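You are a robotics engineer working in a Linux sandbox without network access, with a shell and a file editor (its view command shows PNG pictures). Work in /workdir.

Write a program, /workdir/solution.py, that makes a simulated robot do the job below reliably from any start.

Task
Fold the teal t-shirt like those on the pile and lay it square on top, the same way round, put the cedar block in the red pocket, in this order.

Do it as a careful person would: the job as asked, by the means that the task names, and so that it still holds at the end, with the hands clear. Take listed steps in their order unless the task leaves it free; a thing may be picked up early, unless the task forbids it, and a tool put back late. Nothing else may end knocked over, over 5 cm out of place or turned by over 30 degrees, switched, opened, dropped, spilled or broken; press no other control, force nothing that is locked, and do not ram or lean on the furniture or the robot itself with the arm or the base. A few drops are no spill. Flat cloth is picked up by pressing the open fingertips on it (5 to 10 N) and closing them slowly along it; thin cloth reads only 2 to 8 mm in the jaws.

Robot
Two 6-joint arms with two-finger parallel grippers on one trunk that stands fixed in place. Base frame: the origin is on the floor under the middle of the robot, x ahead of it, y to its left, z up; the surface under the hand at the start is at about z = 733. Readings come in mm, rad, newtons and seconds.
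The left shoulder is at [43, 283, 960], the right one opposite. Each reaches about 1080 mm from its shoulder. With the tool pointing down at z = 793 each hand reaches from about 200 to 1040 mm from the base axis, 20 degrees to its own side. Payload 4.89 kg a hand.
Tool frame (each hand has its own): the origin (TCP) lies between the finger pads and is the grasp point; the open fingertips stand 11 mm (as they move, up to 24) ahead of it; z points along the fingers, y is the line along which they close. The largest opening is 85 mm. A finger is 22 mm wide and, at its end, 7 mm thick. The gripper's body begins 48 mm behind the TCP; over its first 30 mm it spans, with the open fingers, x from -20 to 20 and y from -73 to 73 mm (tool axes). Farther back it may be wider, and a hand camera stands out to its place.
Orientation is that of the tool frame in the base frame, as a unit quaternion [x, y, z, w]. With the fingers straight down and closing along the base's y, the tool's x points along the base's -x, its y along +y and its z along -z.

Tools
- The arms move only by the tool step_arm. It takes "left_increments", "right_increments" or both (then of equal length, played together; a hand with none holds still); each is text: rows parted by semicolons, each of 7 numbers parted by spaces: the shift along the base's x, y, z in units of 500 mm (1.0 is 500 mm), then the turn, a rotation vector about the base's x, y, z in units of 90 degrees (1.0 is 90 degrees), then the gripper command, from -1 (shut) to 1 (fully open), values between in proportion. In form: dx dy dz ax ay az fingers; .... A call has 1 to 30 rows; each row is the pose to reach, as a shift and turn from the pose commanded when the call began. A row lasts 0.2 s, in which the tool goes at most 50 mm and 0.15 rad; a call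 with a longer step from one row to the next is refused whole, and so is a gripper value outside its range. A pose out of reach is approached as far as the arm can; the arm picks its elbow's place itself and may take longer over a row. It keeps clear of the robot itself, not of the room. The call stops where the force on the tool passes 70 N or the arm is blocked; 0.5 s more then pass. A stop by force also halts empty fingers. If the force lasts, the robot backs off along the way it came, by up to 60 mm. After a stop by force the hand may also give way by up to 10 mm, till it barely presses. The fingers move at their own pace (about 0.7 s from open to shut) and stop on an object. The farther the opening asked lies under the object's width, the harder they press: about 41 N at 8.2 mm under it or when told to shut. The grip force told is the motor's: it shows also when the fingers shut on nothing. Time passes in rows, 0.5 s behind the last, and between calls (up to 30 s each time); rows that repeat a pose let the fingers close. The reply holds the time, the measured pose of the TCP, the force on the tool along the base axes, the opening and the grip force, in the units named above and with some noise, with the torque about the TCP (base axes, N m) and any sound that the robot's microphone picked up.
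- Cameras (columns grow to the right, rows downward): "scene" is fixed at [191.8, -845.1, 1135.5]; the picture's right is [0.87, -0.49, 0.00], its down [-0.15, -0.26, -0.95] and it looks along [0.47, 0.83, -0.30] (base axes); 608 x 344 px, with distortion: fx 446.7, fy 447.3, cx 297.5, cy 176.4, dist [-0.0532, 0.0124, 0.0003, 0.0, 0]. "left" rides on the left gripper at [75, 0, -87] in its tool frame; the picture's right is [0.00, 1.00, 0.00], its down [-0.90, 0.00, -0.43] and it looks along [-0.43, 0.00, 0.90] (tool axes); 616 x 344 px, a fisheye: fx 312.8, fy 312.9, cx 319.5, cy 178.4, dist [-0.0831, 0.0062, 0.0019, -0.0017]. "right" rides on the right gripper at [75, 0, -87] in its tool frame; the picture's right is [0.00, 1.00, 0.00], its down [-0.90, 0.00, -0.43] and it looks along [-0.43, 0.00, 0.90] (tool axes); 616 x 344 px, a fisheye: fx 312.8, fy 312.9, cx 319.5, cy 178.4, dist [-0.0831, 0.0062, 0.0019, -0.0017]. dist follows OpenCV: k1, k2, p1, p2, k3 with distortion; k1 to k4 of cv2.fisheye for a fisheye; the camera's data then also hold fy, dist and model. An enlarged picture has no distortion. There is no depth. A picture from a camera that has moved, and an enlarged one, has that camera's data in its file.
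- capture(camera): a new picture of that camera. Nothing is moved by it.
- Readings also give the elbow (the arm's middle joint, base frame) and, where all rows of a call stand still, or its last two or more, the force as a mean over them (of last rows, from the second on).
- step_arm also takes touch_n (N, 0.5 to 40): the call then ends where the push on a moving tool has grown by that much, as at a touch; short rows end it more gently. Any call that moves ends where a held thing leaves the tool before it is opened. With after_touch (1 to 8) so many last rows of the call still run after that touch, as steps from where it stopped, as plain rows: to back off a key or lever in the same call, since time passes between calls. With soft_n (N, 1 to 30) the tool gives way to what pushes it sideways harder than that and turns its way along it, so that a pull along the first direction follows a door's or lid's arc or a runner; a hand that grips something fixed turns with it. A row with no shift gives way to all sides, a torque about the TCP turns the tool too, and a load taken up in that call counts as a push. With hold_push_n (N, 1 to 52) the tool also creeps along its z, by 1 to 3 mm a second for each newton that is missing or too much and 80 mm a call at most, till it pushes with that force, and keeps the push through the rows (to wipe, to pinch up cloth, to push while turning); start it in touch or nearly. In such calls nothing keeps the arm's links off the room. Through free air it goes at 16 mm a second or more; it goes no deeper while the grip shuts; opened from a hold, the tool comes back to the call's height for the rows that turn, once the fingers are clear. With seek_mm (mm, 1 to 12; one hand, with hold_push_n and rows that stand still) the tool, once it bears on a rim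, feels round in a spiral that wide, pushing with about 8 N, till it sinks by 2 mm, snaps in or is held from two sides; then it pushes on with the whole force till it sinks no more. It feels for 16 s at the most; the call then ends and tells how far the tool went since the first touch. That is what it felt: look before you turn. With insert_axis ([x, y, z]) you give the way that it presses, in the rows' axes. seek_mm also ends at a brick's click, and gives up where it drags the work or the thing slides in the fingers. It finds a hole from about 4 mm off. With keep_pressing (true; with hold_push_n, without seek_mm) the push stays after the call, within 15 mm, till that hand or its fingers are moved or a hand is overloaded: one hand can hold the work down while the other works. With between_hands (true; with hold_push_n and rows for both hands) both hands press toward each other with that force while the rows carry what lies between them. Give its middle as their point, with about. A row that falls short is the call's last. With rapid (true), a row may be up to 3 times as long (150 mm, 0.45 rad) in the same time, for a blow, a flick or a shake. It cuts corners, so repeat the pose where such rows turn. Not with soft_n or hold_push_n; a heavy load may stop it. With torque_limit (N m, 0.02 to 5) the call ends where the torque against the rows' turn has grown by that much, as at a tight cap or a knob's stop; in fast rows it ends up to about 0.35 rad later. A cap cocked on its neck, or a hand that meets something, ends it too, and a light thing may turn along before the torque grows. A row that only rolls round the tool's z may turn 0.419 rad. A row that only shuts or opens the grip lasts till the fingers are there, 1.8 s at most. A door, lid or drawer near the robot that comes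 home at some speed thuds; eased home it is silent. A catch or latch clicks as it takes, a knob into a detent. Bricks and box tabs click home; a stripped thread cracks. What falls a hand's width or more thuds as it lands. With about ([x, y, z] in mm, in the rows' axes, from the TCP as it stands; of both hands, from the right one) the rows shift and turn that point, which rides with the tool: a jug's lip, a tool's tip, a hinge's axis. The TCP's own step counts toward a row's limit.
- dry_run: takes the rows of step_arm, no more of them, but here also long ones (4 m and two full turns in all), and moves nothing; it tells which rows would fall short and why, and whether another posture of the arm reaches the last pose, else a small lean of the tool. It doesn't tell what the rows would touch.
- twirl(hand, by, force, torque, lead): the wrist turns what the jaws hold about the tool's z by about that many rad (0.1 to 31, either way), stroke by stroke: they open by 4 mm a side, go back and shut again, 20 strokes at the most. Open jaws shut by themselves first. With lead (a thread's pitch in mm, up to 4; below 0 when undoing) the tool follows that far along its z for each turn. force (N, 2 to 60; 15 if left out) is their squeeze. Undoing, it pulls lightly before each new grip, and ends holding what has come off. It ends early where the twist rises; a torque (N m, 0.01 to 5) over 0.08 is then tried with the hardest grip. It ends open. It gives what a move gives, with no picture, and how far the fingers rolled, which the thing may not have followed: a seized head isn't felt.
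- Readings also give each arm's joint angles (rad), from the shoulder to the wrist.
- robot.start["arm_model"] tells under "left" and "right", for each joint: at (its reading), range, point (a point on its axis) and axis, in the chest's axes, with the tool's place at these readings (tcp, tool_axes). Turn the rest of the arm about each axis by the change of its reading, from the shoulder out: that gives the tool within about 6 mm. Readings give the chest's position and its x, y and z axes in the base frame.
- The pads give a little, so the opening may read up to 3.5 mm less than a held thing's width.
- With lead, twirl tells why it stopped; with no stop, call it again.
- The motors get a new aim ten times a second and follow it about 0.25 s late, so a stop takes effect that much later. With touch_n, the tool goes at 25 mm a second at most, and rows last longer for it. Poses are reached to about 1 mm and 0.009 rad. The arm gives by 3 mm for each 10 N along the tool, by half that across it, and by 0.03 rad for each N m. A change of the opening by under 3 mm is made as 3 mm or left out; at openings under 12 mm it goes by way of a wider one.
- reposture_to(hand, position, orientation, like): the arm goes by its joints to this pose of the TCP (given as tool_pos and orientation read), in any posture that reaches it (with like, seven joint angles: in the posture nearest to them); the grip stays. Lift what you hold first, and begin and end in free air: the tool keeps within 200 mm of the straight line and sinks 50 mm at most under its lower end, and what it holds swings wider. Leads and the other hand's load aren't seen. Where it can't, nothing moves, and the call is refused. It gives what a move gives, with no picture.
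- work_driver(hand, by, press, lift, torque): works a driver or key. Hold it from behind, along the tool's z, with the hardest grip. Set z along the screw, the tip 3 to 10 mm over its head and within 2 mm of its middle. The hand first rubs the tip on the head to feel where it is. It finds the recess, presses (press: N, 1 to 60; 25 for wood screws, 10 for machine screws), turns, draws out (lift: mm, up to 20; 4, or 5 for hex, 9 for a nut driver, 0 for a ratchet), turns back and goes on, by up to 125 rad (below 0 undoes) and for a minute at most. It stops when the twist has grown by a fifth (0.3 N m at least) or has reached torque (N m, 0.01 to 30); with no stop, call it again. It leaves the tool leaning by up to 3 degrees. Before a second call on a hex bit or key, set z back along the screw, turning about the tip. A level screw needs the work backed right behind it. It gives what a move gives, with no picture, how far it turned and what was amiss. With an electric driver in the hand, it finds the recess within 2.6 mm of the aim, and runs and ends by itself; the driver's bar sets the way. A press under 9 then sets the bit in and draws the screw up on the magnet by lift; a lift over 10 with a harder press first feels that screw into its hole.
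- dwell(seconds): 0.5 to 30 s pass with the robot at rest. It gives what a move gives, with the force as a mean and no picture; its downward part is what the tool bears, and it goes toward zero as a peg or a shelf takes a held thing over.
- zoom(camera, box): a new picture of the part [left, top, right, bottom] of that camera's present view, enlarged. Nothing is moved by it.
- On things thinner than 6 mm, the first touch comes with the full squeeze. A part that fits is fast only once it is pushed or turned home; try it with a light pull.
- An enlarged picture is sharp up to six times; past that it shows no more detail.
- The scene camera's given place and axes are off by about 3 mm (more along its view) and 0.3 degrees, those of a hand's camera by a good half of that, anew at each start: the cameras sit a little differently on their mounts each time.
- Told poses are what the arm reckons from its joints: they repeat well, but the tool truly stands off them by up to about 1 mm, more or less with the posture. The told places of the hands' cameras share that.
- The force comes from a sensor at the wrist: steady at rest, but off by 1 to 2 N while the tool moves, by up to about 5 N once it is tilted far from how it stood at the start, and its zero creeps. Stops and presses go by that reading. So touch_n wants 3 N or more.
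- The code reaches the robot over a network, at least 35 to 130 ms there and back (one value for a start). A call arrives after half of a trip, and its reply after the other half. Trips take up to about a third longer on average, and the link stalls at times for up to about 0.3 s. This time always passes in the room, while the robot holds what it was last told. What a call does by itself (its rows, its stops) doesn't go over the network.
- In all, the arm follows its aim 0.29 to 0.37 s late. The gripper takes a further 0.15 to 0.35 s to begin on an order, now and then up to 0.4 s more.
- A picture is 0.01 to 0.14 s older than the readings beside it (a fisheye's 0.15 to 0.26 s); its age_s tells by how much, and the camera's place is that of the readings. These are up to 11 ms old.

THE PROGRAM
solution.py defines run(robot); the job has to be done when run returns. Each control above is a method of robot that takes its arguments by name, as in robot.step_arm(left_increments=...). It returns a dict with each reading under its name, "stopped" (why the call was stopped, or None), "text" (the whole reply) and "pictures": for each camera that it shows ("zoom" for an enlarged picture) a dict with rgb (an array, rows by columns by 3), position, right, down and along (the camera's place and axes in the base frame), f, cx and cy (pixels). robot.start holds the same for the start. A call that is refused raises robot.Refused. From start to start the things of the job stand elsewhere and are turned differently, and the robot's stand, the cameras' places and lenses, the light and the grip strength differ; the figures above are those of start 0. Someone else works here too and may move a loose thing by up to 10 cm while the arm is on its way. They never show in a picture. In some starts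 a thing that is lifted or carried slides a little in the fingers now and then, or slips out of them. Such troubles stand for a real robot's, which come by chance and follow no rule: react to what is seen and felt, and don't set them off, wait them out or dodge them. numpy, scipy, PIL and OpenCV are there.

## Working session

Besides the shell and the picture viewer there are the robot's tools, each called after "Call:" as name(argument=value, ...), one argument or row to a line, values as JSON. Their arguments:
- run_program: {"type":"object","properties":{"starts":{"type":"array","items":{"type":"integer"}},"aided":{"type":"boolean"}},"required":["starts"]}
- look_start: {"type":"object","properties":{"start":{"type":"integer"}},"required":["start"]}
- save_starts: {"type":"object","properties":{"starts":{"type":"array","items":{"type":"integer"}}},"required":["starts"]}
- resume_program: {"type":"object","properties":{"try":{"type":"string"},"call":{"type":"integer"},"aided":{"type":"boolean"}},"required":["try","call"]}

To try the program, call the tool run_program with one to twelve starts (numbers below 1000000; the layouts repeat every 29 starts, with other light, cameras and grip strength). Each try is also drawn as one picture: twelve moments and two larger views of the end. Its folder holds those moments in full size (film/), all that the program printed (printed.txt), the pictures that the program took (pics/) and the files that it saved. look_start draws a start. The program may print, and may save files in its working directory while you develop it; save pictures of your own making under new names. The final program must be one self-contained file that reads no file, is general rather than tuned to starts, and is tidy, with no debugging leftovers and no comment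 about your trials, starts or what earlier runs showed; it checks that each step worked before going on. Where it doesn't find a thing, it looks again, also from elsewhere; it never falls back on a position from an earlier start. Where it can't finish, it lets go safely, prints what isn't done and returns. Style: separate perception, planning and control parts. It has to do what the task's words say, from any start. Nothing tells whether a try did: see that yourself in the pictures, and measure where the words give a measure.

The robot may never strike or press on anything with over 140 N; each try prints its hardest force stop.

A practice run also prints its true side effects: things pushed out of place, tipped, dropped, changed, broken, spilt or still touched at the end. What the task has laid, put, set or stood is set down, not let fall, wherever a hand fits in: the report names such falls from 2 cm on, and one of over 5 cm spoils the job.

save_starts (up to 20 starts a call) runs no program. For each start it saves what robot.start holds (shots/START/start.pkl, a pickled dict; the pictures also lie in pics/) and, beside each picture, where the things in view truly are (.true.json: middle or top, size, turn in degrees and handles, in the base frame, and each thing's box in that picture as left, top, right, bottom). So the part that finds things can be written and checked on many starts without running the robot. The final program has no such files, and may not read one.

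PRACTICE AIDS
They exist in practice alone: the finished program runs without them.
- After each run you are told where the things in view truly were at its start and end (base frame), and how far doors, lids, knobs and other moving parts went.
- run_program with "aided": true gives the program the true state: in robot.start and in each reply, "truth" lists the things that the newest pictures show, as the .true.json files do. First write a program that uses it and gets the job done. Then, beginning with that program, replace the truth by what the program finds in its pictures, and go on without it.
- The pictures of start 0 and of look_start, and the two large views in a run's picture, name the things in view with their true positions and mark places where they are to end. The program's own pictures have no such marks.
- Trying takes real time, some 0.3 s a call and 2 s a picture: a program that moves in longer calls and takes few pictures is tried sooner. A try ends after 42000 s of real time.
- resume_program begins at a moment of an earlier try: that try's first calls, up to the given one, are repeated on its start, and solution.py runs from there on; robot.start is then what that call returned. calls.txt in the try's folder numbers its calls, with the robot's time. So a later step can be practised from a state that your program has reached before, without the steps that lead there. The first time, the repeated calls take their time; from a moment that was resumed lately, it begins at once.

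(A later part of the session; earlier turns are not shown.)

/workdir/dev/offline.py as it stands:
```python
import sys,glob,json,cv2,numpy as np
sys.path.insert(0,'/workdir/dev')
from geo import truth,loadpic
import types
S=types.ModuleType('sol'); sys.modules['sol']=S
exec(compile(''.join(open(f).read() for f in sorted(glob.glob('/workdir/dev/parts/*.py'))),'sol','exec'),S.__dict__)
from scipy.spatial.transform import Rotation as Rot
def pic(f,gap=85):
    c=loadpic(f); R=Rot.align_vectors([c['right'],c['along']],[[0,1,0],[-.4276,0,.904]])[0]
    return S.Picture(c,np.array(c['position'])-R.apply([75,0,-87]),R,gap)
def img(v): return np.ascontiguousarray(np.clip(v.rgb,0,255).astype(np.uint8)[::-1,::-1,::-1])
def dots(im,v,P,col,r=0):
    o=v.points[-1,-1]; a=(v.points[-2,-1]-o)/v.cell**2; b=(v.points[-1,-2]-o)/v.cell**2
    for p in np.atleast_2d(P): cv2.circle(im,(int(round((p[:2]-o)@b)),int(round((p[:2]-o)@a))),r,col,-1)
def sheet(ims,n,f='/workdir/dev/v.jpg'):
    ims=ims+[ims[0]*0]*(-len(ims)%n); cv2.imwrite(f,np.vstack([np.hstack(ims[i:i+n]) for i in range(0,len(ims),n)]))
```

Call:
run_program(
  starts=[4387,4416,4371,4372,4374,4375,4377,4378,4370,4376,4381,4382],
)

```text
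start 4387: the program ran to its end; ended at 297 s after 155 calls; force stops 0; side effects: none; picture: runs/049_start4387/film.png
truly, at the start (base frame, mm): teal t-shirt middle [712.0, 48.0, 735.0], its own corners (two of the hem, then the upper outer ends) [[476.0, 195.0, 733.0], [494.0, -138.0, 733.0], [865.0, -141.0, 733.0], [821.0, 292.0, 734.0]], the middle of its top edge [898.0, 57.0, 755.0], 95% lying open; cedar block middle [754.0, -291.0, 745.0], turned -172.0 degrees; red pocket top [515.0, 431.0, 736.0], turned -93.0 degrees; shallow basket middle [548.0, -358.0, 756.0], turned -94.0 degrees; folded teal t-shirt middle [690.0, 458.0, 765.0]; keeping tray middle [651.0, 465.0, 739.0], turned -93.0 degrees; folded teal t-shirt middle [684.0, 464.0, 745.0]; numbering press knob middle [772.0, -407.0, 806.0], turned to -0.0 degrees (shut 0.0, open 18.0)
truly, at the end (base frame, mm): teal t-shirt middle [679.0, 469.0, 776.0], its own corners (two of the hem, then the upper outer ends) [[789.0, 509.0, 775.0], [790.0, 443.0, 769.0], [680.0, 534.0, 778.0], [715.0, 413.0, 780.0]], the middle of its top edge [790.0, 485.0, 775.0], 26% lying open; cedar block middle [514.0, 429.0, 753.0], turned 177.0 degrees; red pocket top [515.0, 431.0, 736.0], turned -93.0 degrees; shallow basket middle [548.0, -358.0, 756.0], turned -94.0 degrees; keeping tray middle [651.0, 465.0, 739.0], turned -93.0 degrees; folded teal t-shirt middle [689.0, 459.0, 758.0]; numbering press knob middle [772.0, -407.0, 806.0], turned to -0.0 degrees (shut 0.0, open 18.0); folded teal t-shirt middle [684.0, 464.0, 743.0]; numbering press middle [776.0, -407.0, 774.0], turned -94.0 degrees
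truly, parts that move: numbering press knob turns from 0 (shut) to 18 (open) degrees: -0 at the start, -0 to -0 on the way, -0 at the end; postage printer print key slides from 0 (shut) to 3 (open) mm: -0 at the start, -0 to -0 on the way, -0 at the end; postal scale tare key slides from 0 (shut) to 3 (open) mm: -0 at the start, -0 to -0 on the way, -0 at the end; desk right top drawer slides from 0 (shut) to 360 (open) mm: 0 at the start, 0 to 0 on the way, 0 at the end; library seal press lever turns from 0 (shut) to 26 (open) degrees: -0 at the start, -0 to -0 on the way, -0 at the end; sleeve heat sealer bar turns from 0 (shut) to 24 (open) degrees: -0 at the start, -0 to -0 on the way, -0 at the end; library seal press seal die slides from 0 (shut) to 16 (open) mm: -0 at the start, -0 to -0 on the way, -0 at the end

start 4416: the program ran to its end; ended at 311 s after 155 calls; force stops 0; side effects: none; picture: runs/049_start4416/film.png
truly, at the start (base frame, mm): teal t-shirt middle [712.0, 48.0, 735.0], its own corners (two of the hem, then the upper outer ends) [[476.0, 195.0, 733.0], [494.0, -138.0, 733.0], [865.0, -141.0, 733.0], [821.0, 292.0, 734.0]], the middle of its top edge [898.0, 57.0, 755.0], 96% lying open; cedar block middle [754.0, -291.0, 745.0], turned -172.0 degrees; red pocket top [515.0, 431.0, 736.0], turned -93.0 degrees; folded teal t-shirt middle [690.0, 458.0, 765.0]; folded teal t-shirt middle [684.0, 464.0, 745.0]; keeping tray middle [651.0, 465.0, 739.0], turned -93.0 degrees; sleeved postcard middle [889.0, 386.0, 732.0], turned -93.0 degrees; shallow basket middle [548.0, -358.0, 756.0], turned -94.0 degrees; numbering press knob middle [772.0, -407.0, 806.0], turned to -0.0 degrees (shut 0.0, open 18.0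); numbering press middle [776.0, -407.0, 774.0], turned -94.0 degrees; lot ticket middle [902.0, 556.0, 732.0], turned -96.0 degrees
truly, at the end (base frame, mm): teal t-shirt middle [673.0, 462.0, 774.0], its own corners (two of the hem, then the upper outer ends) [[801.0, 510.0, 774.0], [783.0, 431.0, 774.0], [687.0, 512.0, 773.0], [691.0, 393.0, 782.0]], the middle of its top edge [780.0, 455.0, 776.0], 26% lying open; cedar block middle [515.0, 430.0, 753.0], turned 177.0 degrees; red pocket top [515.0, 431.0, 736.0], turned -93.0 degrees; shallow basket middle [548.0, -358.0, 756.0], turned -94.0 degrees; keeping tray middle [651.0, 465.0, 739.0], turned -93.0 degrees; folded teal t-shirt middle [689.0, 459.0, 757.0]; numbering press knob middle [772.0, -407.0, 806.0], turned to -0.0 degrees (shut 0.0, open 18.0); folded teal t-shirt middle [684.0, 464.0, 742.0]; numbering press middle [776.0, -407.0, 774.0], turned -94.0 degrees
truly, parts that move: numbering press knob turns from 0 (shut) to 18 (open) degrees: -0 at the start, -0 to -0 on the way, -0 at the end; postage printer print key slides from 0 (shut) to 3 (open) mm: -0 at the start, -0 to -0 on the way, -0 at the end; postal scale tare key slides from 0 (shut) to 3 (open) mm: -0 at the start, -0 to -0 on the way, -0 at the end; desk right top drawer slides from 0 (shut) to 360 (open) mm: 0 at the start, 0 to 0 on the way, 0 at the end; desk right second drawer slides from 0 (shut) to 360 (open) mm: 0 at the start, 0 to 0 on the way, 0 at the end; library seal press lever turns from 0 (shut) to 26 (open) degrees: -0 at the start, -0 to -0 on the way, -0 at the end; sleeve heat sealer bar turns from 0 (shut) to 24 (open) degrees: -0 at the start, -0 to -0 on the way, -0 at the end; library seal press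 seal die slides from 0 (shut) to 16 (open) mm: -0 at the start, -0 to -0 on the way, -0 at the end

start 4371: the program ran to its end; ended at 301 s after 156 calls; force stops 0; side effects: none; picture: runs/049_start4371/film.png
truly, at the start (base frame, mm): teal t-shirt middle [661.0, 125.0, 737.0], its own corners (two of the hem, then the upper outer ends) [[415.0, 269.0, 736.0], [446.0, -63.0, 737.0], [779.0, -100.0, 748.0], [752.0, 386.0, 737.0]], the middle of its top edge [862.0, 142.0, 736.0], 100% lying open; cedar block middle [762.0, -183.0, 749.0], turned 146.0 degrees; red pocket top [414.0, 483.0, 740.0], turned -88.0 degrees; folded teal t-shirt middle [586.0, 525.0, 768.0]; folded teal t-shirt middle [580.0, 530.0, 748.0]; keeping tray middle [547.0, 528.0, 743.0], turned -88.0 degrees; sleeved postcard middle [790.0, 495.0, 735.0], turned -86.0 degrees; shallow basket middle [550.0, -287.0, 760.0], turned -87.0 degrees; numbering press knob middle [778.0, -307.0, 810.0], turned to -0.0 degrees (shut 0.0, open 18.0)
truly, at the end (base frame, mm): teal t-shirt middle [574.0, 534.0, 778.0], its own corners (two of the hem, then the upper outer ends) [[679.0, 598.0, 769.0], [689.0, 516.0, 776.0], [576.0, 596.0, 787.0], [574.0, 481.0, 777.0]], the middle of its top edge [687.0, 534.0, 774.0], 26% lying open; cedar block middle [414.0, 485.0, 757.0], turned -177.0 degrees; red pocket top [414.0, 483.0, 740.0], turned -88.0 degrees; shallow basket middle [550.0, -287.0, 760.0], turned -87.0 degrees; folded teal t-shirt middle [586.0, 525.0, 760.0]; keeping tray middle [547.0, 528.0, 743.0], turned -88.0 degrees; folded teal t-shirt middle [580.0, 530.0, 745.0]; numbering press knob middle [778.0, -307.0, 810.0], turned to -0.0 degrees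 (shut 0.0, open 18.0); numbering press middle [782.0, -306.0, 778.0], turned -87.0 degrees; sleeved postcard middle [790.0, 495.0, 735.0], turned -86.0 degrees
truly, parts that move: numbering press knob turns from 0 (shut) to 18 (open) degrees: -0 at the start, -0 to -0 on the way, -0 at the end; postage printer print key slides from 0 (shut) to 3 (open) mm: -0 at the start, -0 to -0 on the way, -0 at the end; postal scale tare key slides from 0 (shut) to 3 (open) mm: -0 at the start, -0 to -0 on the way, -0 at the end; desk right top drawer slides from 0 (shut) to 360 (open) mm: 0 at the start, 0 to 0 on the way, 0 at the end; library seal press lever turns from 0 (shut) to 26 (open) degrees: -0 at the start, -0 to -0 on the way, -0 at the end; library seal press seal die slides from 0 (shut) to 16 (open) mm: -0 at the start, -0 to -0 on the way, -0 at the end; sleeve heat sealer bar turns from 0 (shut) to 24 (open) degrees: -0 at the start, -0 to -0 on the way, -0 at the end

start 4372: the program ran to its end; ended at 300 s after 156 calls; force stops 0; side effects: none; picture: runs/049_start4372/film.png
truly, at the start (base frame, mm): teal t-shirt middle [747.0, -40.0, 733.0], its own corners (two of the hem, then the upper outer ends) [[559.0, 178.0, 731.0], [487.0, -147.0, 732.0], [808.0, -305.0, 732.0], [876.0, 62.0, 753.0]], the middle of its top edge [947.0, -77.0, 731.0], 99% lying open; cedar block middle [807.0, -348.0, 744.0], turned 177.0 degrees; red pocket top [535.0, 391.0, 735.0], turned -92.0 degrees; folded teal t-shirt middle [709.0, 420.0, 763.0]; keeping tray middle [670.0, 426.0, 738.0], turned -92.0 degrees; folded teal t-shirt middle [703.0, 426.0, 743.0]; shallow basket middle [615.0, -393.0, 755.0], turned -91.0 degrees; sleeved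 postcard middle [902.0, 329.0, 730.0], turned -89.0 degrees; numbering press knob middle [840.0, -470.0, 805.0], turned to -0.0 degrees (shut 0.0, open 18.0)
truly, at the end (base frame, mm): teal t-shirt middle [695.0, 433.0, 775.0], its own corners (two of the hem, then the upper outer ends) [[815.0, 485.0, 766.0], [812.0, 390.0, 773.0], [709.0, 493.0, 778.0], [687.0, 385.0, 775.0]], the middle of its top edge [802.0, 429.0, 775.0], 26% lying open; cedar block middle [534.0, 389.0, 752.0], turned -179.0 degrees; red pocket top [535.0, 391.0, 735.0], turned -92.0 degrees; shallow basket middle [615.0, -393.0, 755.0], turned -91.0 degrees; keeping tray middle [670.0, 426.0, 738.0], turned -92.0 degrees; folded teal t-shirt middle [709.0, 420.0, 757.0]; folded teal t-shirt middle [703.0, 426.0, 742.0]; numbering press knob middle [840.0, -470.0, 805.0], turned to -0.0 degrees (shut 0.0, open 18.0); numbering press middle [843.0, -470.0, 773.0], turned -90.0 degrees
truly, parts that move: numbering press knob turns from 0 (shut) to 18 (open) degrees: -0 at the start, -0 to -0 on the way, -0 at the end; library seal press lever turns from 0 (shut) to 26 (open) degrees: -0 at the start, -0 to -0 on the way, -0 at the end; postal scale tare key slides from 0 (shut) to 3 (open) mm: -0 at the start, -0 to -0 on the way, -0 at the end; postage printer print key slides from 0 (shut) to 3 (open) mm: -0 at the start, -0 to -0 on the way, -0 at the end; library seal press seal die slides from 0 (shut) to 16 (open) mm: -0 at the start, -0 to -0 on the way, -0 at the end; desk right top drawer slides from 0 (shut) to 360 (open) mm: 0 at the start, 0 to 0 on the way, 0 at the end; sleeve heat sealer bar turns from 0 (shut) to 24 (open) degrees: -0 at the start, -0 to -0 on the way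, -0 at the end; desk right second drawer slides from 0 (shut) to 360 (open) mm: 66.2 at the start, 66.2 to 66.2 on the way, 66.2 at the end

start 4374: the program ran to its end; ended at 313 s after 155 calls; force stops 0; side effects: none; picture: runs/049_start4374/film.png
truly, at the start (base frame, mm): teal t-shirt middle [643.0, 189.0, 724.0], its own corners (two of the hem, then the upper outer ends) [[886.0, 38.0, 722.0], [860.0, 370.0, 723.0], [505.0, 424.0, 723.0], [543.0, 60.0, 738.0]], the middle of its top edge [446.0, 165.0, 722.0], 100% lying open; cedar block middle [779.0, -120.0, 735.0], turned 172.0 degrees; red pocket top [390.0, 540.0, 726.0], turned -82.0 degrees; folded teal t-shirt middle [556.0, 600.0, 754.0]; keeping tray middle [517.0, 599.0, 729.0], turned -82.0 degrees; folded teal t-shirt middle [549.0, 604.0, 734.0]; shallow basket middle [571.0, -230.0, 746.0], turned -83.0 degrees; numbering press knob middle [800.0, -234.0, 796.0], turned to -0.0 degrees (shut 0.0, open 18.0); numbering press middle [804.0, -234.0, 764.0], turned -83.0 degrees; sleeved postcard middle [761.0, 567.0, 721.0], turned -82.0 degrees; desk right top drawer middle [587.0, -93.0, 568.0], slid to 0.0 (shut 0.0, open 360.0)
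truly, at the end (base frame, mm): teal t-shirt middle [533.0, 603.0, 766.0], its own corners (two of the hem, then the upper outer ends) [[602.0, 680.0, 754.0], [670.0, 584.0, 768.0], [546.0, 667.0, 772.0], [490.0, 651.0, 762.0]], the middle of its top edge [641.0, 614.0, 772.0], 27% lying open; cedar block middle [389.0, 537.0, 743.0], turned -172.0 degrees; red pocket top [390.0, 540.0, 726.0], turned -82.0 degrees; shallow basket middle [571.0, -230.0, 746.0], turned -83.0 degrees; folded teal t-shirt middle [556.0, 600.0, 748.0]; keeping tray middle [517.0, 599.0, 729.0], turned -82.0 degrees; folded teal t-shirt middle [549.0, 604.0, 732.0]; numbering press knob middle [800.0, -234.0, 796.0], turned to -0.0 degrees (shut 0.0, open 18.0); sleeved postcard middle [761.0, 567.0, 721.0], turned -82.0 degrees; numbering press middle [804.0, -234.0, 764.0], turned -83.0 degrees
truly, parts that move: numbering press knob turns from 0 (shut) to 18 (open) degrees: -0 at the start, -0 to -0 on the way, -0 at the end; desk right top drawer slides from 0 (shut) to 360 (open) mm: 0 at the start, 0 to 0 on the way, 0 at the end; postage printer print key slides from 0 (shut) to 3 (open) mm: -0 at the start, -0 to -0 on the way, -0 at the end; postal scale tare key slides from 0 (shut) to 3 (open) mm: -0 at the start, -0 to -0 on the way, -0 at the end; library seal press lever turns from 0 (shut) to 26 (open) degrees: -0 at the start, -0 to -0 on the way, -0 at the end; library seal press seal die slides from 0 (shut) to 16 (open) mm: -0 at the start, -0 to -0 on the way, -0 at the end; sleeve heat sealer bar turns from 0 (shut) to 24 (open) degrees: -0 at the start, -0 to -0 on the way, -0 at the end

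start 4375: the program ran to its end; ended at 306 s after 156 calls; force stops 0; side effects: none; picture: runs/049_start4375/film.png
truly, at the start (base frame, mm): teal t-shirt middle [793.0, 223.0, 723.0], its own corners (two of the hem, then the upper outer ends) [[534.0, 337.0, 723.0], [603.0, 12.0, 723.0], [962.0, 4.0, 724.0], [859.0, 471.0, 732.0]], the middle of its top edge [987.0, 270.0, 723.0], 100% lying open; cedar block middle [894.0, -86.0, 735.0], turned -154.0 degrees; red pocket top [536.0, 553.0, 726.0], turned -82.0 degrees; folded teal t-shirt middle [702.0, 613.0, 755.0]; keeping tray middle [663.0, 612.0, 729.0], turned -82.0 degrees; folded teal t-shirt middle [695.0, 618.0, 735.0]; shallow basket middle [704.0, -196.0, 746.0], turned -84.0 degrees; numbering press knob middle [933.0, -204.0, 796.0], turned to -0.0 degrees (shut 0.0, open 18.0); sleeved postcard middle [905.0, 598.0, 722.0], turned 97.0 degrees; desk right top drawer middle [722.0, -59.0, 568.0], slid to 0.0 (shut 0.0, open 360.0)
truly, at the end (base frame, mm): teal t-shirt middle [686.0, 611.0, 764.0], its own corners (two of the hem, then the upper outer ends) [[790.0, 693.0, 758.0], [795.0, 573.0, 761.0], [682.0, 620.0, 758.0], [718.0, 551.0, 767.0]], the middle of its top edge [797.0, 633.0, 763.0], 27% lying open; cedar block middle [534.0, 552.0, 743.0], turned 8.0 degrees; red pocket top [536.0, 553.0, 726.0], turned -82.0 degrees; shallow basket middle [704.0, -196.0, 746.0], turned -84.0 degrees; keeping tray middle [663.0, 612.0, 729.0], turned -82.0 degrees; folded teal t-shirt middle [702.0, 613.0, 747.0]; folded teal t-shirt middle [695.0, 618.0, 732.0]
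truly, parts that move: numbering press knob turns from 0 (shut) to 18 (open) degrees: -0 at the start, -0 to -0 on the way, -0 at the end; desk right top drawer slides from 0 (shut) to 360 (open) mm: 0 at the start, 0 to 0 on the way, 0 at the end; postal scale tare key slides from 0 (shut) to 3 (open) mm: -0 at the start, -0 to -0 on the way, -0 at the end; library seal press lever turns from 0 (shut) to 26 (open) degrees: -0 at the start, -0 to -0 on the way, -0 at the end; postage printer print key slides from 0 (shut) to 3 (open) mm: -0 at the start, -0 to -0 on the way, -0 at the end; sleeve heat sealer bar turns from 0 (shut) to 24 (open) degrees: -0 at the start, -0 to -0 on the way, -0 at the end; desk right second drawer slides from 0 (shut) to 360 (open) mm: 0 at the start, 0 to 0 on the way, 0 at the end; library seal press seal die slides from 0 (shut) to 16 (open) mm: -0 at the start, -0 to -0 on the way, -0 at the end

start 4377: the program ran to its end; ended at 299 s after 154 calls; force stops 0; side effects: none; picture: runs/049_start4377/film.png
truly, at the start (base frame, mm): teal t-shirt middle [649.0, 67.0, 724.0], its own corners (two of the hem, then the upper outer ends) [[873.0, -110.0, 723.0], [861.0, 149.0, 724.0], [551.0, 326.0, 723.0], [522.0, -178.0, 724.0]], the middle of its top edge [449.0, 79.0, 723.0], 100% lying open; cedar block middle [764.0, -246.0, 735.0], turned 177.0 degrees; red pocket top [412.0, 435.0, 726.0], turned -87.0 degrees; shallow basket middle [559.0, -345.0, 746.0], turned -86.0 degrees; folded teal t-shirt middle [583.0, 478.0, 755.0]; folded teal t-shirt middle [577.0, 484.0, 735.0]; numbering press knob middle [787.0, -361.0, 796.0], turned to -0.0 degrees (shut 0.0, open 18.0); keeping tray middle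 [544.0, 481.0, 729.0], turned -87.0 degrees; sleeved postcard middle [788.0, 441.0, 722.0], turned -85.0 degrees; numbering press middle [791.0, -361.0, 764.0], turned -86.0 degrees; lot ticket middle [776.0, 610.0, 722.0], turned -88.0 degrees; library seal press lever middle [686.0, 784.0, 854.0], turned to -0.0 degrees (shut 0.0, open 26.0)
truly, at the end (base frame, mm): teal t-shirt middle [572.0, 485.0, 768.0], its own corners (two of the hem, then the upper outer ends) [[678.0, 544.0, 765.0], [676.0, 461.0, 759.0], [578.0, 533.0, 769.0], [594.0, 433.0, 771.0]], the middle of its top edge [687.0, 490.0, 766.0], 28% lying open; cedar block middle [410.0, 433.0, 743.0], turned -177.0 degrees; red pocket top [412.0, 435.0, 726.0], turned -87.0 degrees; shallow basket middle [559.0, -345.0, 746.0], turned -86.0 degrees; folded teal t-shirt middle [583.0, 478.0, 749.0]; folded teal t-shirt middle [577.0, 484.0, 733.0]; keeping tray middle [544.0, 481.0, 729.0], turned -87.0 degrees; numbering press knob middle [787.0, -361.0, 796.0], turned to -0.0 degrees (shut 0.0, open 18.0); numbering press middle [791.0, -361.0, 764.0], turned -86.0 degrees; sleeved postcard middle [788.0, 441.0, 722.0], turned -85.0 degrees; lot ticket middle [776.0, 610.0, 722.0], turned -88.0 degrees
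truly, parts that move: numbering press knob turns from 0 (shut) to 18 (open) degrees: -0 at the start, -0 to -0 on the way, -0 at the end; library seal press lever turns from 0 (shut) to 26 (open) degrees: -0 at the start, -0 to -0 on the way, -0 at the end; postage printer print key slides from 0 (shut) to 3 (open) mm: -0 at the start, -0 to -0 on the way, -0 at the end; postal scale tare key slides from 0 (shut) to 3 (open) mm: -0 at the start, -0 to -0 on the way, -0 at the end; library seal press seal die slides from 0 (shut) to 16 (open) mm: -0 at the start, -0 to -0 on the way, -0 at the end; desk right top drawer slides from 0 (shut) to 360 (open) mm: 0 at the start, 0 to 0 on the way, 0 at the end; desk right second drawer slides from 0 (shut) to 360 (open) mm: 0 at the start, 0 to 0 on the way, 0 at the end; sleeve heat sealer bar turns from 0 (shut) to 24 (open) degrees: -0 at the start, -0 to -0 on the way, -0 at the end

start 4378: the program ran to its end; ended at 313 s after 155 calls; force stops 0; side effects: none; picture: runs/049_start4378/film.png
truly, at the start (base frame, mm): teal t-shirt middle [679.0, 69.0, 736.0], its own corners (two of the hem, then the upper outer ends) [[460.0, 253.0, 735.0], [435.0, -79.0, 736.0], [774.0, -191.0, 737.0], [812.0, 312.0, 737.0]], the middle of its top edge [881.0, 54.0, 735.0], 100% lying open; cedar block middle [784.0, -240.0, 748.0], turned -164.0 degrees; red pocket top [429.0, 423.0, 739.0], turned -85.0 degrees; folded teal t-shirt middle [599.0, 473.0, 767.0]; folded teal t-shirt middle [592.0, 478.0, 747.0]; shallow basket middle [572.0, -342.0, 759.0], turned -86.0 degrees; numbering press knob middle [800.0, -360.0, 809.0], turned to -0.0 degrees (shut 0.0, open 18.0); keeping tray middle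 [560.0, 474.0, 742.0], turned -85.0 degrees; sleeved postcard middle [805.0, 442.0, 734.0], turned -85.0 degrees; numbering press middle [804.0, -360.0, 777.0], turned -86.0 degrees; lot ticket middle [794.0, 612.0, 734.0], turned -88.0 degrees; library seal press lever middle [705.0, 787.0, 866.0], turned to -0.0 degrees (shut 0.0, open 26.0); library seal press seal die middle [732.0, 788.0, 792.0], slid to -0.0 (shut 0.0, open 16.0); library seal press middle [732.0, 788.0, 784.0], turned -86.0 degrees; sleeve heat sealer bar middle [1030.0, 577.0, 830.0], turned to -0.0 degrees (shut 0.0, open 24.0); postal scale tare key middle [948.0, 12.0, 756.0], slid to -0.0 (shut 0.0, open 3.0)
truly, at the end (base frame, mm): teal t-shirt middle [583.0, 476.0, 778.0], its own corners (two of the hem, then the upper outer ends) [[690.0, 534.0, 774.0], [702.0, 452.0, 775.0], [599.0, 533.0, 786.0], [587.0, 433.0, 775.0]], the middle of its top edge [692.0, 476.0, 786.0], 25% lying open; cedar block middle [429.0, 422.0, 756.0], turned -175.0 degrees; red pocket top [429.0, 423.0, 739.0], turned -85.0 degrees; shallow basket middle [572.0, -342.0, 759.0], turned -86.0 degrees; folded teal t-shirt middle [599.0, 473.0, 760.0]; keeping tray middle [560.0, 474.0, 742.0], turned -85.0 degrees; folded teal t-shirt middle [592.0, 478.0, 745.0]; numbering press knob middle [800.0, -360.0, 809.0], turned to -0.0 degrees (shut 0.0, open 18.0); numbering press middle [804.0, -360.0, 777.0], turned -86.0 degrees; sleeved postcard middle [805.0, 442.0, 734.0], turned -85.0 degrees
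truly, parts that move: numbering press knob turns from 0 (shut) to 18 (open) degrees: -0 at the start, -0 to -0 on the way, -0 at the end; library seal press lever turns from 0 (shut) to 26 (open) degrees: -0 at the start, -0 to -0 on the way, -0 at the end; library seal press seal die slides from 0 (shut) to 16 (open) mm: -0 at the start, -0 to -0 on the way, -0 at the end; sleeve heat sealer bar turns from 0 (shut) to 24 (open) degrees: -0 at the start, -0 to -0 on the way, -0 at the end; postal scale tare key slides from 0 (shut) to 3 (open) mm: -0 at the start, -0 to -0 on the way, -0 at the end; postage printer print key slides from 0 (shut) to 3 (open) mm: -0 at the start, -0 to -0 on the way, -0 at the end; desk right top drawer slides from 0 (shut) to 360 (open) mm: 0 at the start, 0 to 0 on the way, 0 at the end; desk right second drawer slides from 0 (shut) to 360 (open) mm: 0 at the start, 0 to 0 on the way, 0 at the end

start 4370: the program ran to its end; ended at 309 s after 155 calls; force stops 0; side effects: none; picture: runs/049_start4370/film.png
truly, at the start (base frame, mm): teal t-shirt middle [663.0, 73.0, 724.0], its own corners (two of the hem, then the upper outer ends) [[889.0, -94.0, 723.0], [886.0, 236.0, 723.0], [537.0, 315.0, 723.0], [669.0, -42.0, 741.0]], the middle of its top edge [459.0, 60.0, 723.0], 96% lying open; cedar block middle [717.0, -253.0, 735.0], turned -154.0 degrees; red pocket top [441.0, 450.0, 726.0], turned -90.0 degrees; folded teal t-shirt middle [614.0, 484.0, 755.0]; folded teal t-shirt middle [608.0, 490.0, 735.0]; keeping tray middle [575.0, 489.0, 729.0], turned -90.0 degrees; sleeved postcard middle [823.0, 426.0, 722.0], turned 91.0 degrees; shallow basket middle [534.0, -339.0, 746.0], turned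 -90.0 degrees; numbering press knob middle [760.0, -373.0, 796.0], turned to -0.0 degrees (shut 0.0, open 18.0); lot ticket middle [824.0, 596.0, 722.0], turned -92.0 degrees; numbering press middle [764.0, -373.0, 764.0], turned -90.0 degrees
truly, at the end (base frame, mm): teal t-shirt middle [587.0, 491.0, 768.0], its own corners (two of the hem, then the upper outer ends) [[686.0, 549.0, 760.0], [721.0, 456.0, 768.0], [602.0, 552.0, 773.0], [559.0, 481.0, 763.0]], the middle of its top edge [690.0, 490.0, 771.0], 28% lying open; cedar block middle [439.0, 447.0, 743.0], turned -180.0 degrees; red pocket top [441.0, 450.0, 726.0], turned -90.0 degrees; shallow basket middle [534.0, -339.0, 746.0], turned -90.0 degrees; folded teal t-shirt middle [614.0, 484.0, 750.0]; keeping tray middle [575.0, 489.0, 729.0], turned -90.0 degrees; folded teal t-shirt middle [608.0, 490.0, 734.0]; numbering press knob middle [760.0, -373.0, 796.0], turned to -0.0 degrees (shut 0.0, open 18.0); numbering press middle [764.0, -373.0, 764.0], turned -90.0 degrees; sleeved postcard middle [823.0, 426.0, 722.0], turned 91.0 degrees
truly, parts that move: numbering press knob turns from 0 (shut) to 18 (open) degrees: -0 at the start, -0 to -0 on the way, -0 at the end; postage printer print key slides from 0 (shut) to 3 (open) mm: -0 at the start, -0 to -0 on the way, -0 at the end; postal scale tare key slides from 0 (shut) to 3 (open) mm: -0 at the start, -0 to -0 on the way, -0 at the end; desk right top drawer slides from 0 (shut) to 360 (open) mm: 0 at the start, 0 to 0 on the way, 0 at the end; library seal press lever turns from 0 (shut) to 26 (open) degrees: -0 at the start, -0 to -0 on the way, -0 at the end; sleeve heat sealer bar turns from 0 (shut) to 24 (open) degrees: -0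 at the start, -0 to -0 on the way, -0 at the end; library seal press seal die slides from 0 (shut) to 16 (open) mm: -0 at the start, -0 to -0 on the way, -0 at the end

start 4376: the program ran to its end; ended at 296 s after 156 calls; force stops 0; side effects: none; picture: runs/049_start4376/film.png
truly, at the start (base frame, mm): teal t-shirt middle [660.0, -14.0, 724.0], its own corners (two of the hem, then the upper outer ends) [[780.0, -72.0, 731.0], [911.0, 122.0, 723.0], [576.0, 247.0, 724.0], [520.0, -255.0, 724.0]], the middle of its top edge [461.0, 6.0, 723.0], 100% lying open; cedar block middle [692.0, -338.0, 735.0], turned 180.0 degrees; red pocket top [480.0, 370.0, 726.0], turned -97.0 degrees; folded teal t-shirt middle [656.0, 386.0, 755.0]; folded teal t-shirt middle [650.0, 392.0, 735.0]; numbering press knob middle [740.0, -460.0, 796.0], turned to -0.0 degrees (shut 0.0, open 18.0); keeping tray middle [617.0, 394.0, 729.0], turned -97.0 degrees; sleeved postcard middle [847.0, 335.0, 722.0], turned -93.0 degrees; shallow basket middle [516.0, -427.0, 746.0], turned -93.0 degrees; numbering press middle [744.0, -460.0, 764.0], turned -94.0 degrees; postage printer print key middle [1019.0, -267.0, 851.0], slid to -0.0 (shut 0.0, open 3.0); postal scale tare key middle [934.0, -110.0, 743.0], slid to -0.0 (shut 0.0, open 3.0); lot ticket middle [858.0, 504.0, 722.0], turned 84.0 degrees; postage printer middle [1032.0, -268.0, 783.0], turned -94.0 degrees
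truly, at the end (base frame, mm): teal t-shirt middle [641.0, 397.0, 763.0], its own corners (two of the hem, then the upper outer ends) [[761.0, 434.0, 758.0], [759.0, 344.0, 764.0], [673.0, 457.0, 767.0], [636.0, 347.0, 761.0]], the middle of its top edge [747.0, 382.0, 765.0], 27% lying open; cedar block middle [481.0, 368.0, 743.0], turned 174.0 degrees; red pocket top [480.0, 370.0, 726.0], turned -97.0 degrees; shallow basket middle [516.0, -427.0, 746.0], turned -93.0 degrees; keeping tray middle [617.0, 394.0, 729.0], turned -97.0 degrees; folded teal t-shirt middle [656.0, 386.0, 746.0]; folded teal t-shirt middle [650.0, 392.0, 732.0]; numbering press knob middle [740.0, -460.0, 796.0], turned to -0.0 degrees (shut 0.0, open 18.0); numbering press middle [744.0, -460.0, 764.0], turned -94.0 degrees; sleeved postcard middle [847.0, 335.0, 722.0], turned -93.0 degrees; desk right top drawer middle [557.0, -282.0, 568.0], slid to 0.0 (shut 0.0, open 360.0)
truly, parts that move: numbering press knob turns from 0 (shut) to 18 (open) degrees: -0 at the start, -0 to -0 on the way, -0 at the end; postage printer print key slides from 0 (shut) to 3 (open) mm: -0 at the start, -0 to -0 on the way, -0 at the end; postal scale tare key slides from 0 (shut) to 3 (open) mm: -0 at the start, -0 to -0 on the way, -0 at the end; desk right top drawer slides from 0 (shut) to 360 (open) mm: 0 at the start, 0 to 0 on the way, 0 at the end; desk right second drawer slides from 0 (shut) to 360 (open) mm: 0 at the start, 0 to 0 on the way, 0 at the end; library seal press lever turns from 0 (shut) to 26 (open) degrees: -0 at the start, -0 to -0 on the way, -0 at the end; sleeve heat sealer bar turns from 0 (shut) to 24 (open) degrees: -0 at the start, -0 to -0 on the way, -0 at the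 end; library seal press seal die slides from 0 (shut) to 16 (open) mm: -0 at the start, -0 to -0 on the way, -0 at the end

start 4381: the program ran to its end; ended at 296 s after 154 calls; force stops 0; side effects: none; picture: runs/049_start4381/film.png
truly, at the start (base frame, mm): teal t-shirt middle [741.0, -45.0, 742.0], its own corners (two of the hem, then the upper outer ends) [[942.0, -243.0, 741.0], [993.0, 87.0, 741.0], [653.0, 210.0, 741.0], [584.0, -263.0, 741.0]], the middle of its top edge [552.0, -36.0, 741.0], 100% lying open; cedar block middle [783.0, -365.0, 753.0], turned 159.0 degrees; red pocket top [578.0, 368.0, 744.0], turned -97.0 degrees; keeping tray middle [716.0, 393.0, 747.0], turned -97.0 degrees; folded teal t-shirt middle [754.0, 384.0, 773.0]; folded teal t-shirt middle [749.0, 390.0, 753.0]; shallow basket middle [578.0, -428.0, 764.0], turned -97.0 degrees
truly, at the end (base frame, mm): teal t-shirt middle [736.0, 399.0, 783.0], its own corners (two of the hem, then the upper outer ends) [[839.0, 424.0, 779.0], [841.0, 356.0, 777.0], [728.0, 430.0, 777.0], [759.0, 340.0, 787.0]], the middle of its top edge [849.0, 388.0, 782.0], 27% lying open; cedar block middle [579.0, 370.0, 761.0], turned 174.0 degrees; red pocket top [578.0, 368.0, 744.0], turned -97.0 degrees; shallow basket middle [578.0, -428.0, 764.0], turned -97.0 degrees; keeping tray middle [716.0, 393.0, 747.0], turned -97.0 degrees; folded teal t-shirt middle [754.0, 384.0, 766.0]; folded teal t-shirt middle [749.0, 390.0, 751.0]; numbering press knob middle [799.0, -486.0, 814.0], turned to -0.0 degrees (shut 0.0, open 18.0); numbering press middle [803.0, -486.0, 782.0], turned -97.0 degrees
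truly, parts that move: postal scale tare key slides from 0 (shut) to 3 (open) mm: -0 at the start, -0 to -0 on the way, -0 at the end; library seal press lever turns from 0 (shut) to 26 (open) degrees: -0 at the start, -0 to -0 on the way, -0 at the end; postage printer print key slides from 0 (shut) to 3 (open) mm: -0 at the start, -0 to -0 on the way, -0 at the end; desk right top drawer slides from 0 (shut) to 360 (open) mm: 0 at the start, 0 to 0 on the way, 0 at the end; numbering press knob turns from 0 (shut) to 18 (open) degrees: -0 at the start, -0 to -0 on the way, -0 at the end; desk right second drawer slides from 0 (shut) to 360 (open) mm: 45.1 at the start, 45.1 to 45.1 on the way, 45.1 at the end; sleeve heat sealer bar turns from 0 (shut) to 24 (open) degrees: -0 at the start, -0 to -0 on the way, -0 at the end; library seal press seal die slides from 0 (shut) to 16 (open) mm: -0 at the start, -0 to -0 on the way, -0 at the end

start 4382: the program ran to its end; ended at 328 s after 167 calls; force stops 0; side effects: none; picture: runs/049_start4382/film.png
truly, at the start (base frame, mm): teal t-shirt middle [829.0, -24.0, 733.0], its own corners (two of the hem, then the upper outer ends) [[1049.0, -205.0, 733.0], [1071.0, 127.0, 733.0], [731.0, 236.0, 734.0], [698.0, -268.0, 734.0]], the middle of its top edge [626.0, -10.0, 732.0], 100% lying open; cedar block middle [896.0, -345.0, 745.0], turned 177.0 degrees; red pocket top [637.0, 373.0, 736.0], turned -92.0 degrees; keeping tray middle [772.0, 409.0, 739.0], turned -92.0 degrees; folded teal t-shirt middle [811.0, 404.0, 764.0]; folded teal t-shirt middle [805.0, 409.0, 745.0]; shallow basket middle [686.0, -435.0, 756.0], turned -93.0 degrees
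truly, at the end (base frame, mm): teal t-shirt middle [798.0, 414.0, 775.0], its own corners (two of the hem, then the upper outer ends) [[916.0, 461.0, 770.0], [901.0, 378.0, 767.0], [806.0, 462.0, 773.0], [831.0, 353.0, 787.0]], the middle of its top edge [912.0, 417.0, 773.0], 27% lying open; cedar block middle [637.0, 374.0, 753.0], turned 179.0 degrees; red pocket top [637.0, 373.0, 736.0], turned -92.0 degrees; shallow basket middle [686.0, -435.0, 756.0], turned -93.0 degrees; keeping tray middle [772.0, 409.0, 739.0], turned -92.0 degrees; folded teal t-shirt middle [811.0, 404.0, 757.0]; folded teal t-shirt middle [805.0, 410.0, 742.0]
truly, parts that move: postal scale tare key slides from 0 (shut) to 3 (open) mm: -0 at the start, -0 to -0 on the way, -0 at the end; numbering press knob turns from 0 (shut) to 18 (open) degrees: -0 at the start, -0 to -0 on the way, -0 at the end; library seal press lever turns from 0 (shut) to 26 (open) degrees: -0 at the start, -0 to -0 on the way, -0 at the end; library seal press seal die slides from 0 (shut) to 16 (open) mm: -0 at the start, -0 to -0 on the way, -0 at the end; postage printer print key slides from 0 (shut) to 3 (open) mm: -0 at the start, -0 to -0 on the way, -0 at the end; desk right top drawer slides from 0 (shut) to 360 (open) mm: 0 at the start, 0 to 0 on the way, 0 at the end; desk right second drawer slides from 0 (shut) to 360 (open) mm: 26.4 at the start, 26.4 to 26.4 on the way, 26.4 at the end; sleeve heat sealer bar turns from 0 (shut) to 24 (open) degrees: -0 at the start, -0 to -0 on the way, -0 at the end
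```

```bash
cd /workdir; md5sum solution.py dev/solution_049.py; grep -H . runs/049_*/printed.txt; cd dev; python3 t12.py 049
```

```text
bda4d1f43848a96cdc44dc6722ee09ef  solution.py
bda4d1f43848a96cdc44dc6722ee09ef  dev/solution_049.py
370 size +1 +14 turn 2.3 off [-8.  2.] past pile [ 3. 12. 10. 10.] past own [9. 5. 3. 2.] dz 18.0
      pile [  40.    0.  113. -111.] mine [  15.  -12.  108. -119.]
371 size +1 -1 turn 1.1 off [1. 2.] past pile [11.  8.  5.  0.] past own [10.  5.  6.  4.] dz 16.0
      pile [  40.    0.  110. -110.] mine [  40.  -11.  112. -112.]
372 size -1 +8 turn 0.1 off [-2.  5.] past pile [ 6. 12.  4. -0.] past own [8. 3. 3. 2.] dz 16.0
      pile [  40.   -0.  113. -110.] mine [  32.    1.  109. -113.]
374 size -6 +7 turn 2.0 off [-6. -1.] past pile [8. 8. 8. 8.] past own [15.  5.  4.  3.] dz 16.0
      pile [  39.   -0.  111. -111.] mine [  24.  -13.  110. -115.]
375 size -2 +8 turn 3.5 off [-1.  1.] past pile [ 7. 13.  5.  8.] past own [11.  5.  5.  4.] dz 10.0
      pile [  40.   -1.  112. -111.] mine [  38.    0.  110. -112.]
376 size -1 +6 turn -1.5 off [-1.  6.] past pile [ 8. 11.  4.  0.] past own [8. 4. 3. 2.] dz 12.0
      pile [  40.   -0.  115. -112.] mine [  29.    3.  113. -114.]
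377 size +7 +5 turn 0.7 off [2. 2.] past pile [12. 10.  5.  4.] past own [7. 6. 3. 3.] dz 18.0
      pile [  40.   -0.  114. -112.] mine [  46.    5.  117. -114.]
378 size -5 -6 turn 0.6 off [-3. -2.] past pile [ 3. -2.  6.  1.] past own [8. 3. 6. 3.] dz 16.0
      pile [  39.    0.  112. -112.] mine [  35.   -3.  107. -114.]
381 size -1 +7 turn 1.1 off [-4.  5.] past pile [ 5. 14.  6.  1.] past own [9. 4. 2. 4.] dz 16.0
      pile [  40.   -0.  115. -112.] mine [  39.   10.  110. -116.]
382 size +2 +6 turn 1.0 off [-1.  5.] past pile [10. 13.  5. -0.] past own [9. 4. 2. 2.] dz 16.0
      pile [  40.    0.  114. -111.] mine [  36.   13.  114. -113.]
387 size -1 +3 turn 4.2 off [1. 4.] past pile [13. 15.  5.  2.] past own [9. 8. 8. 6.] dz 18.0
      pile [  40.    0.  113. -111.] mine [  42.   10.  116. -113.]
416 size -5 +2 turn 2.0 off [-4. -0.] past pile [4. 9. 4. 3.] past own [12.  6.  3.  1.] dz 12.0
      pile [  39.   -0.  114. -111.] mine [  32.   -0.  109. -114.]
[-5.75        0.33333333 -1.75       -2.91666667] [7.98044485 8.39973545 3.03108891 1.75396376]
```

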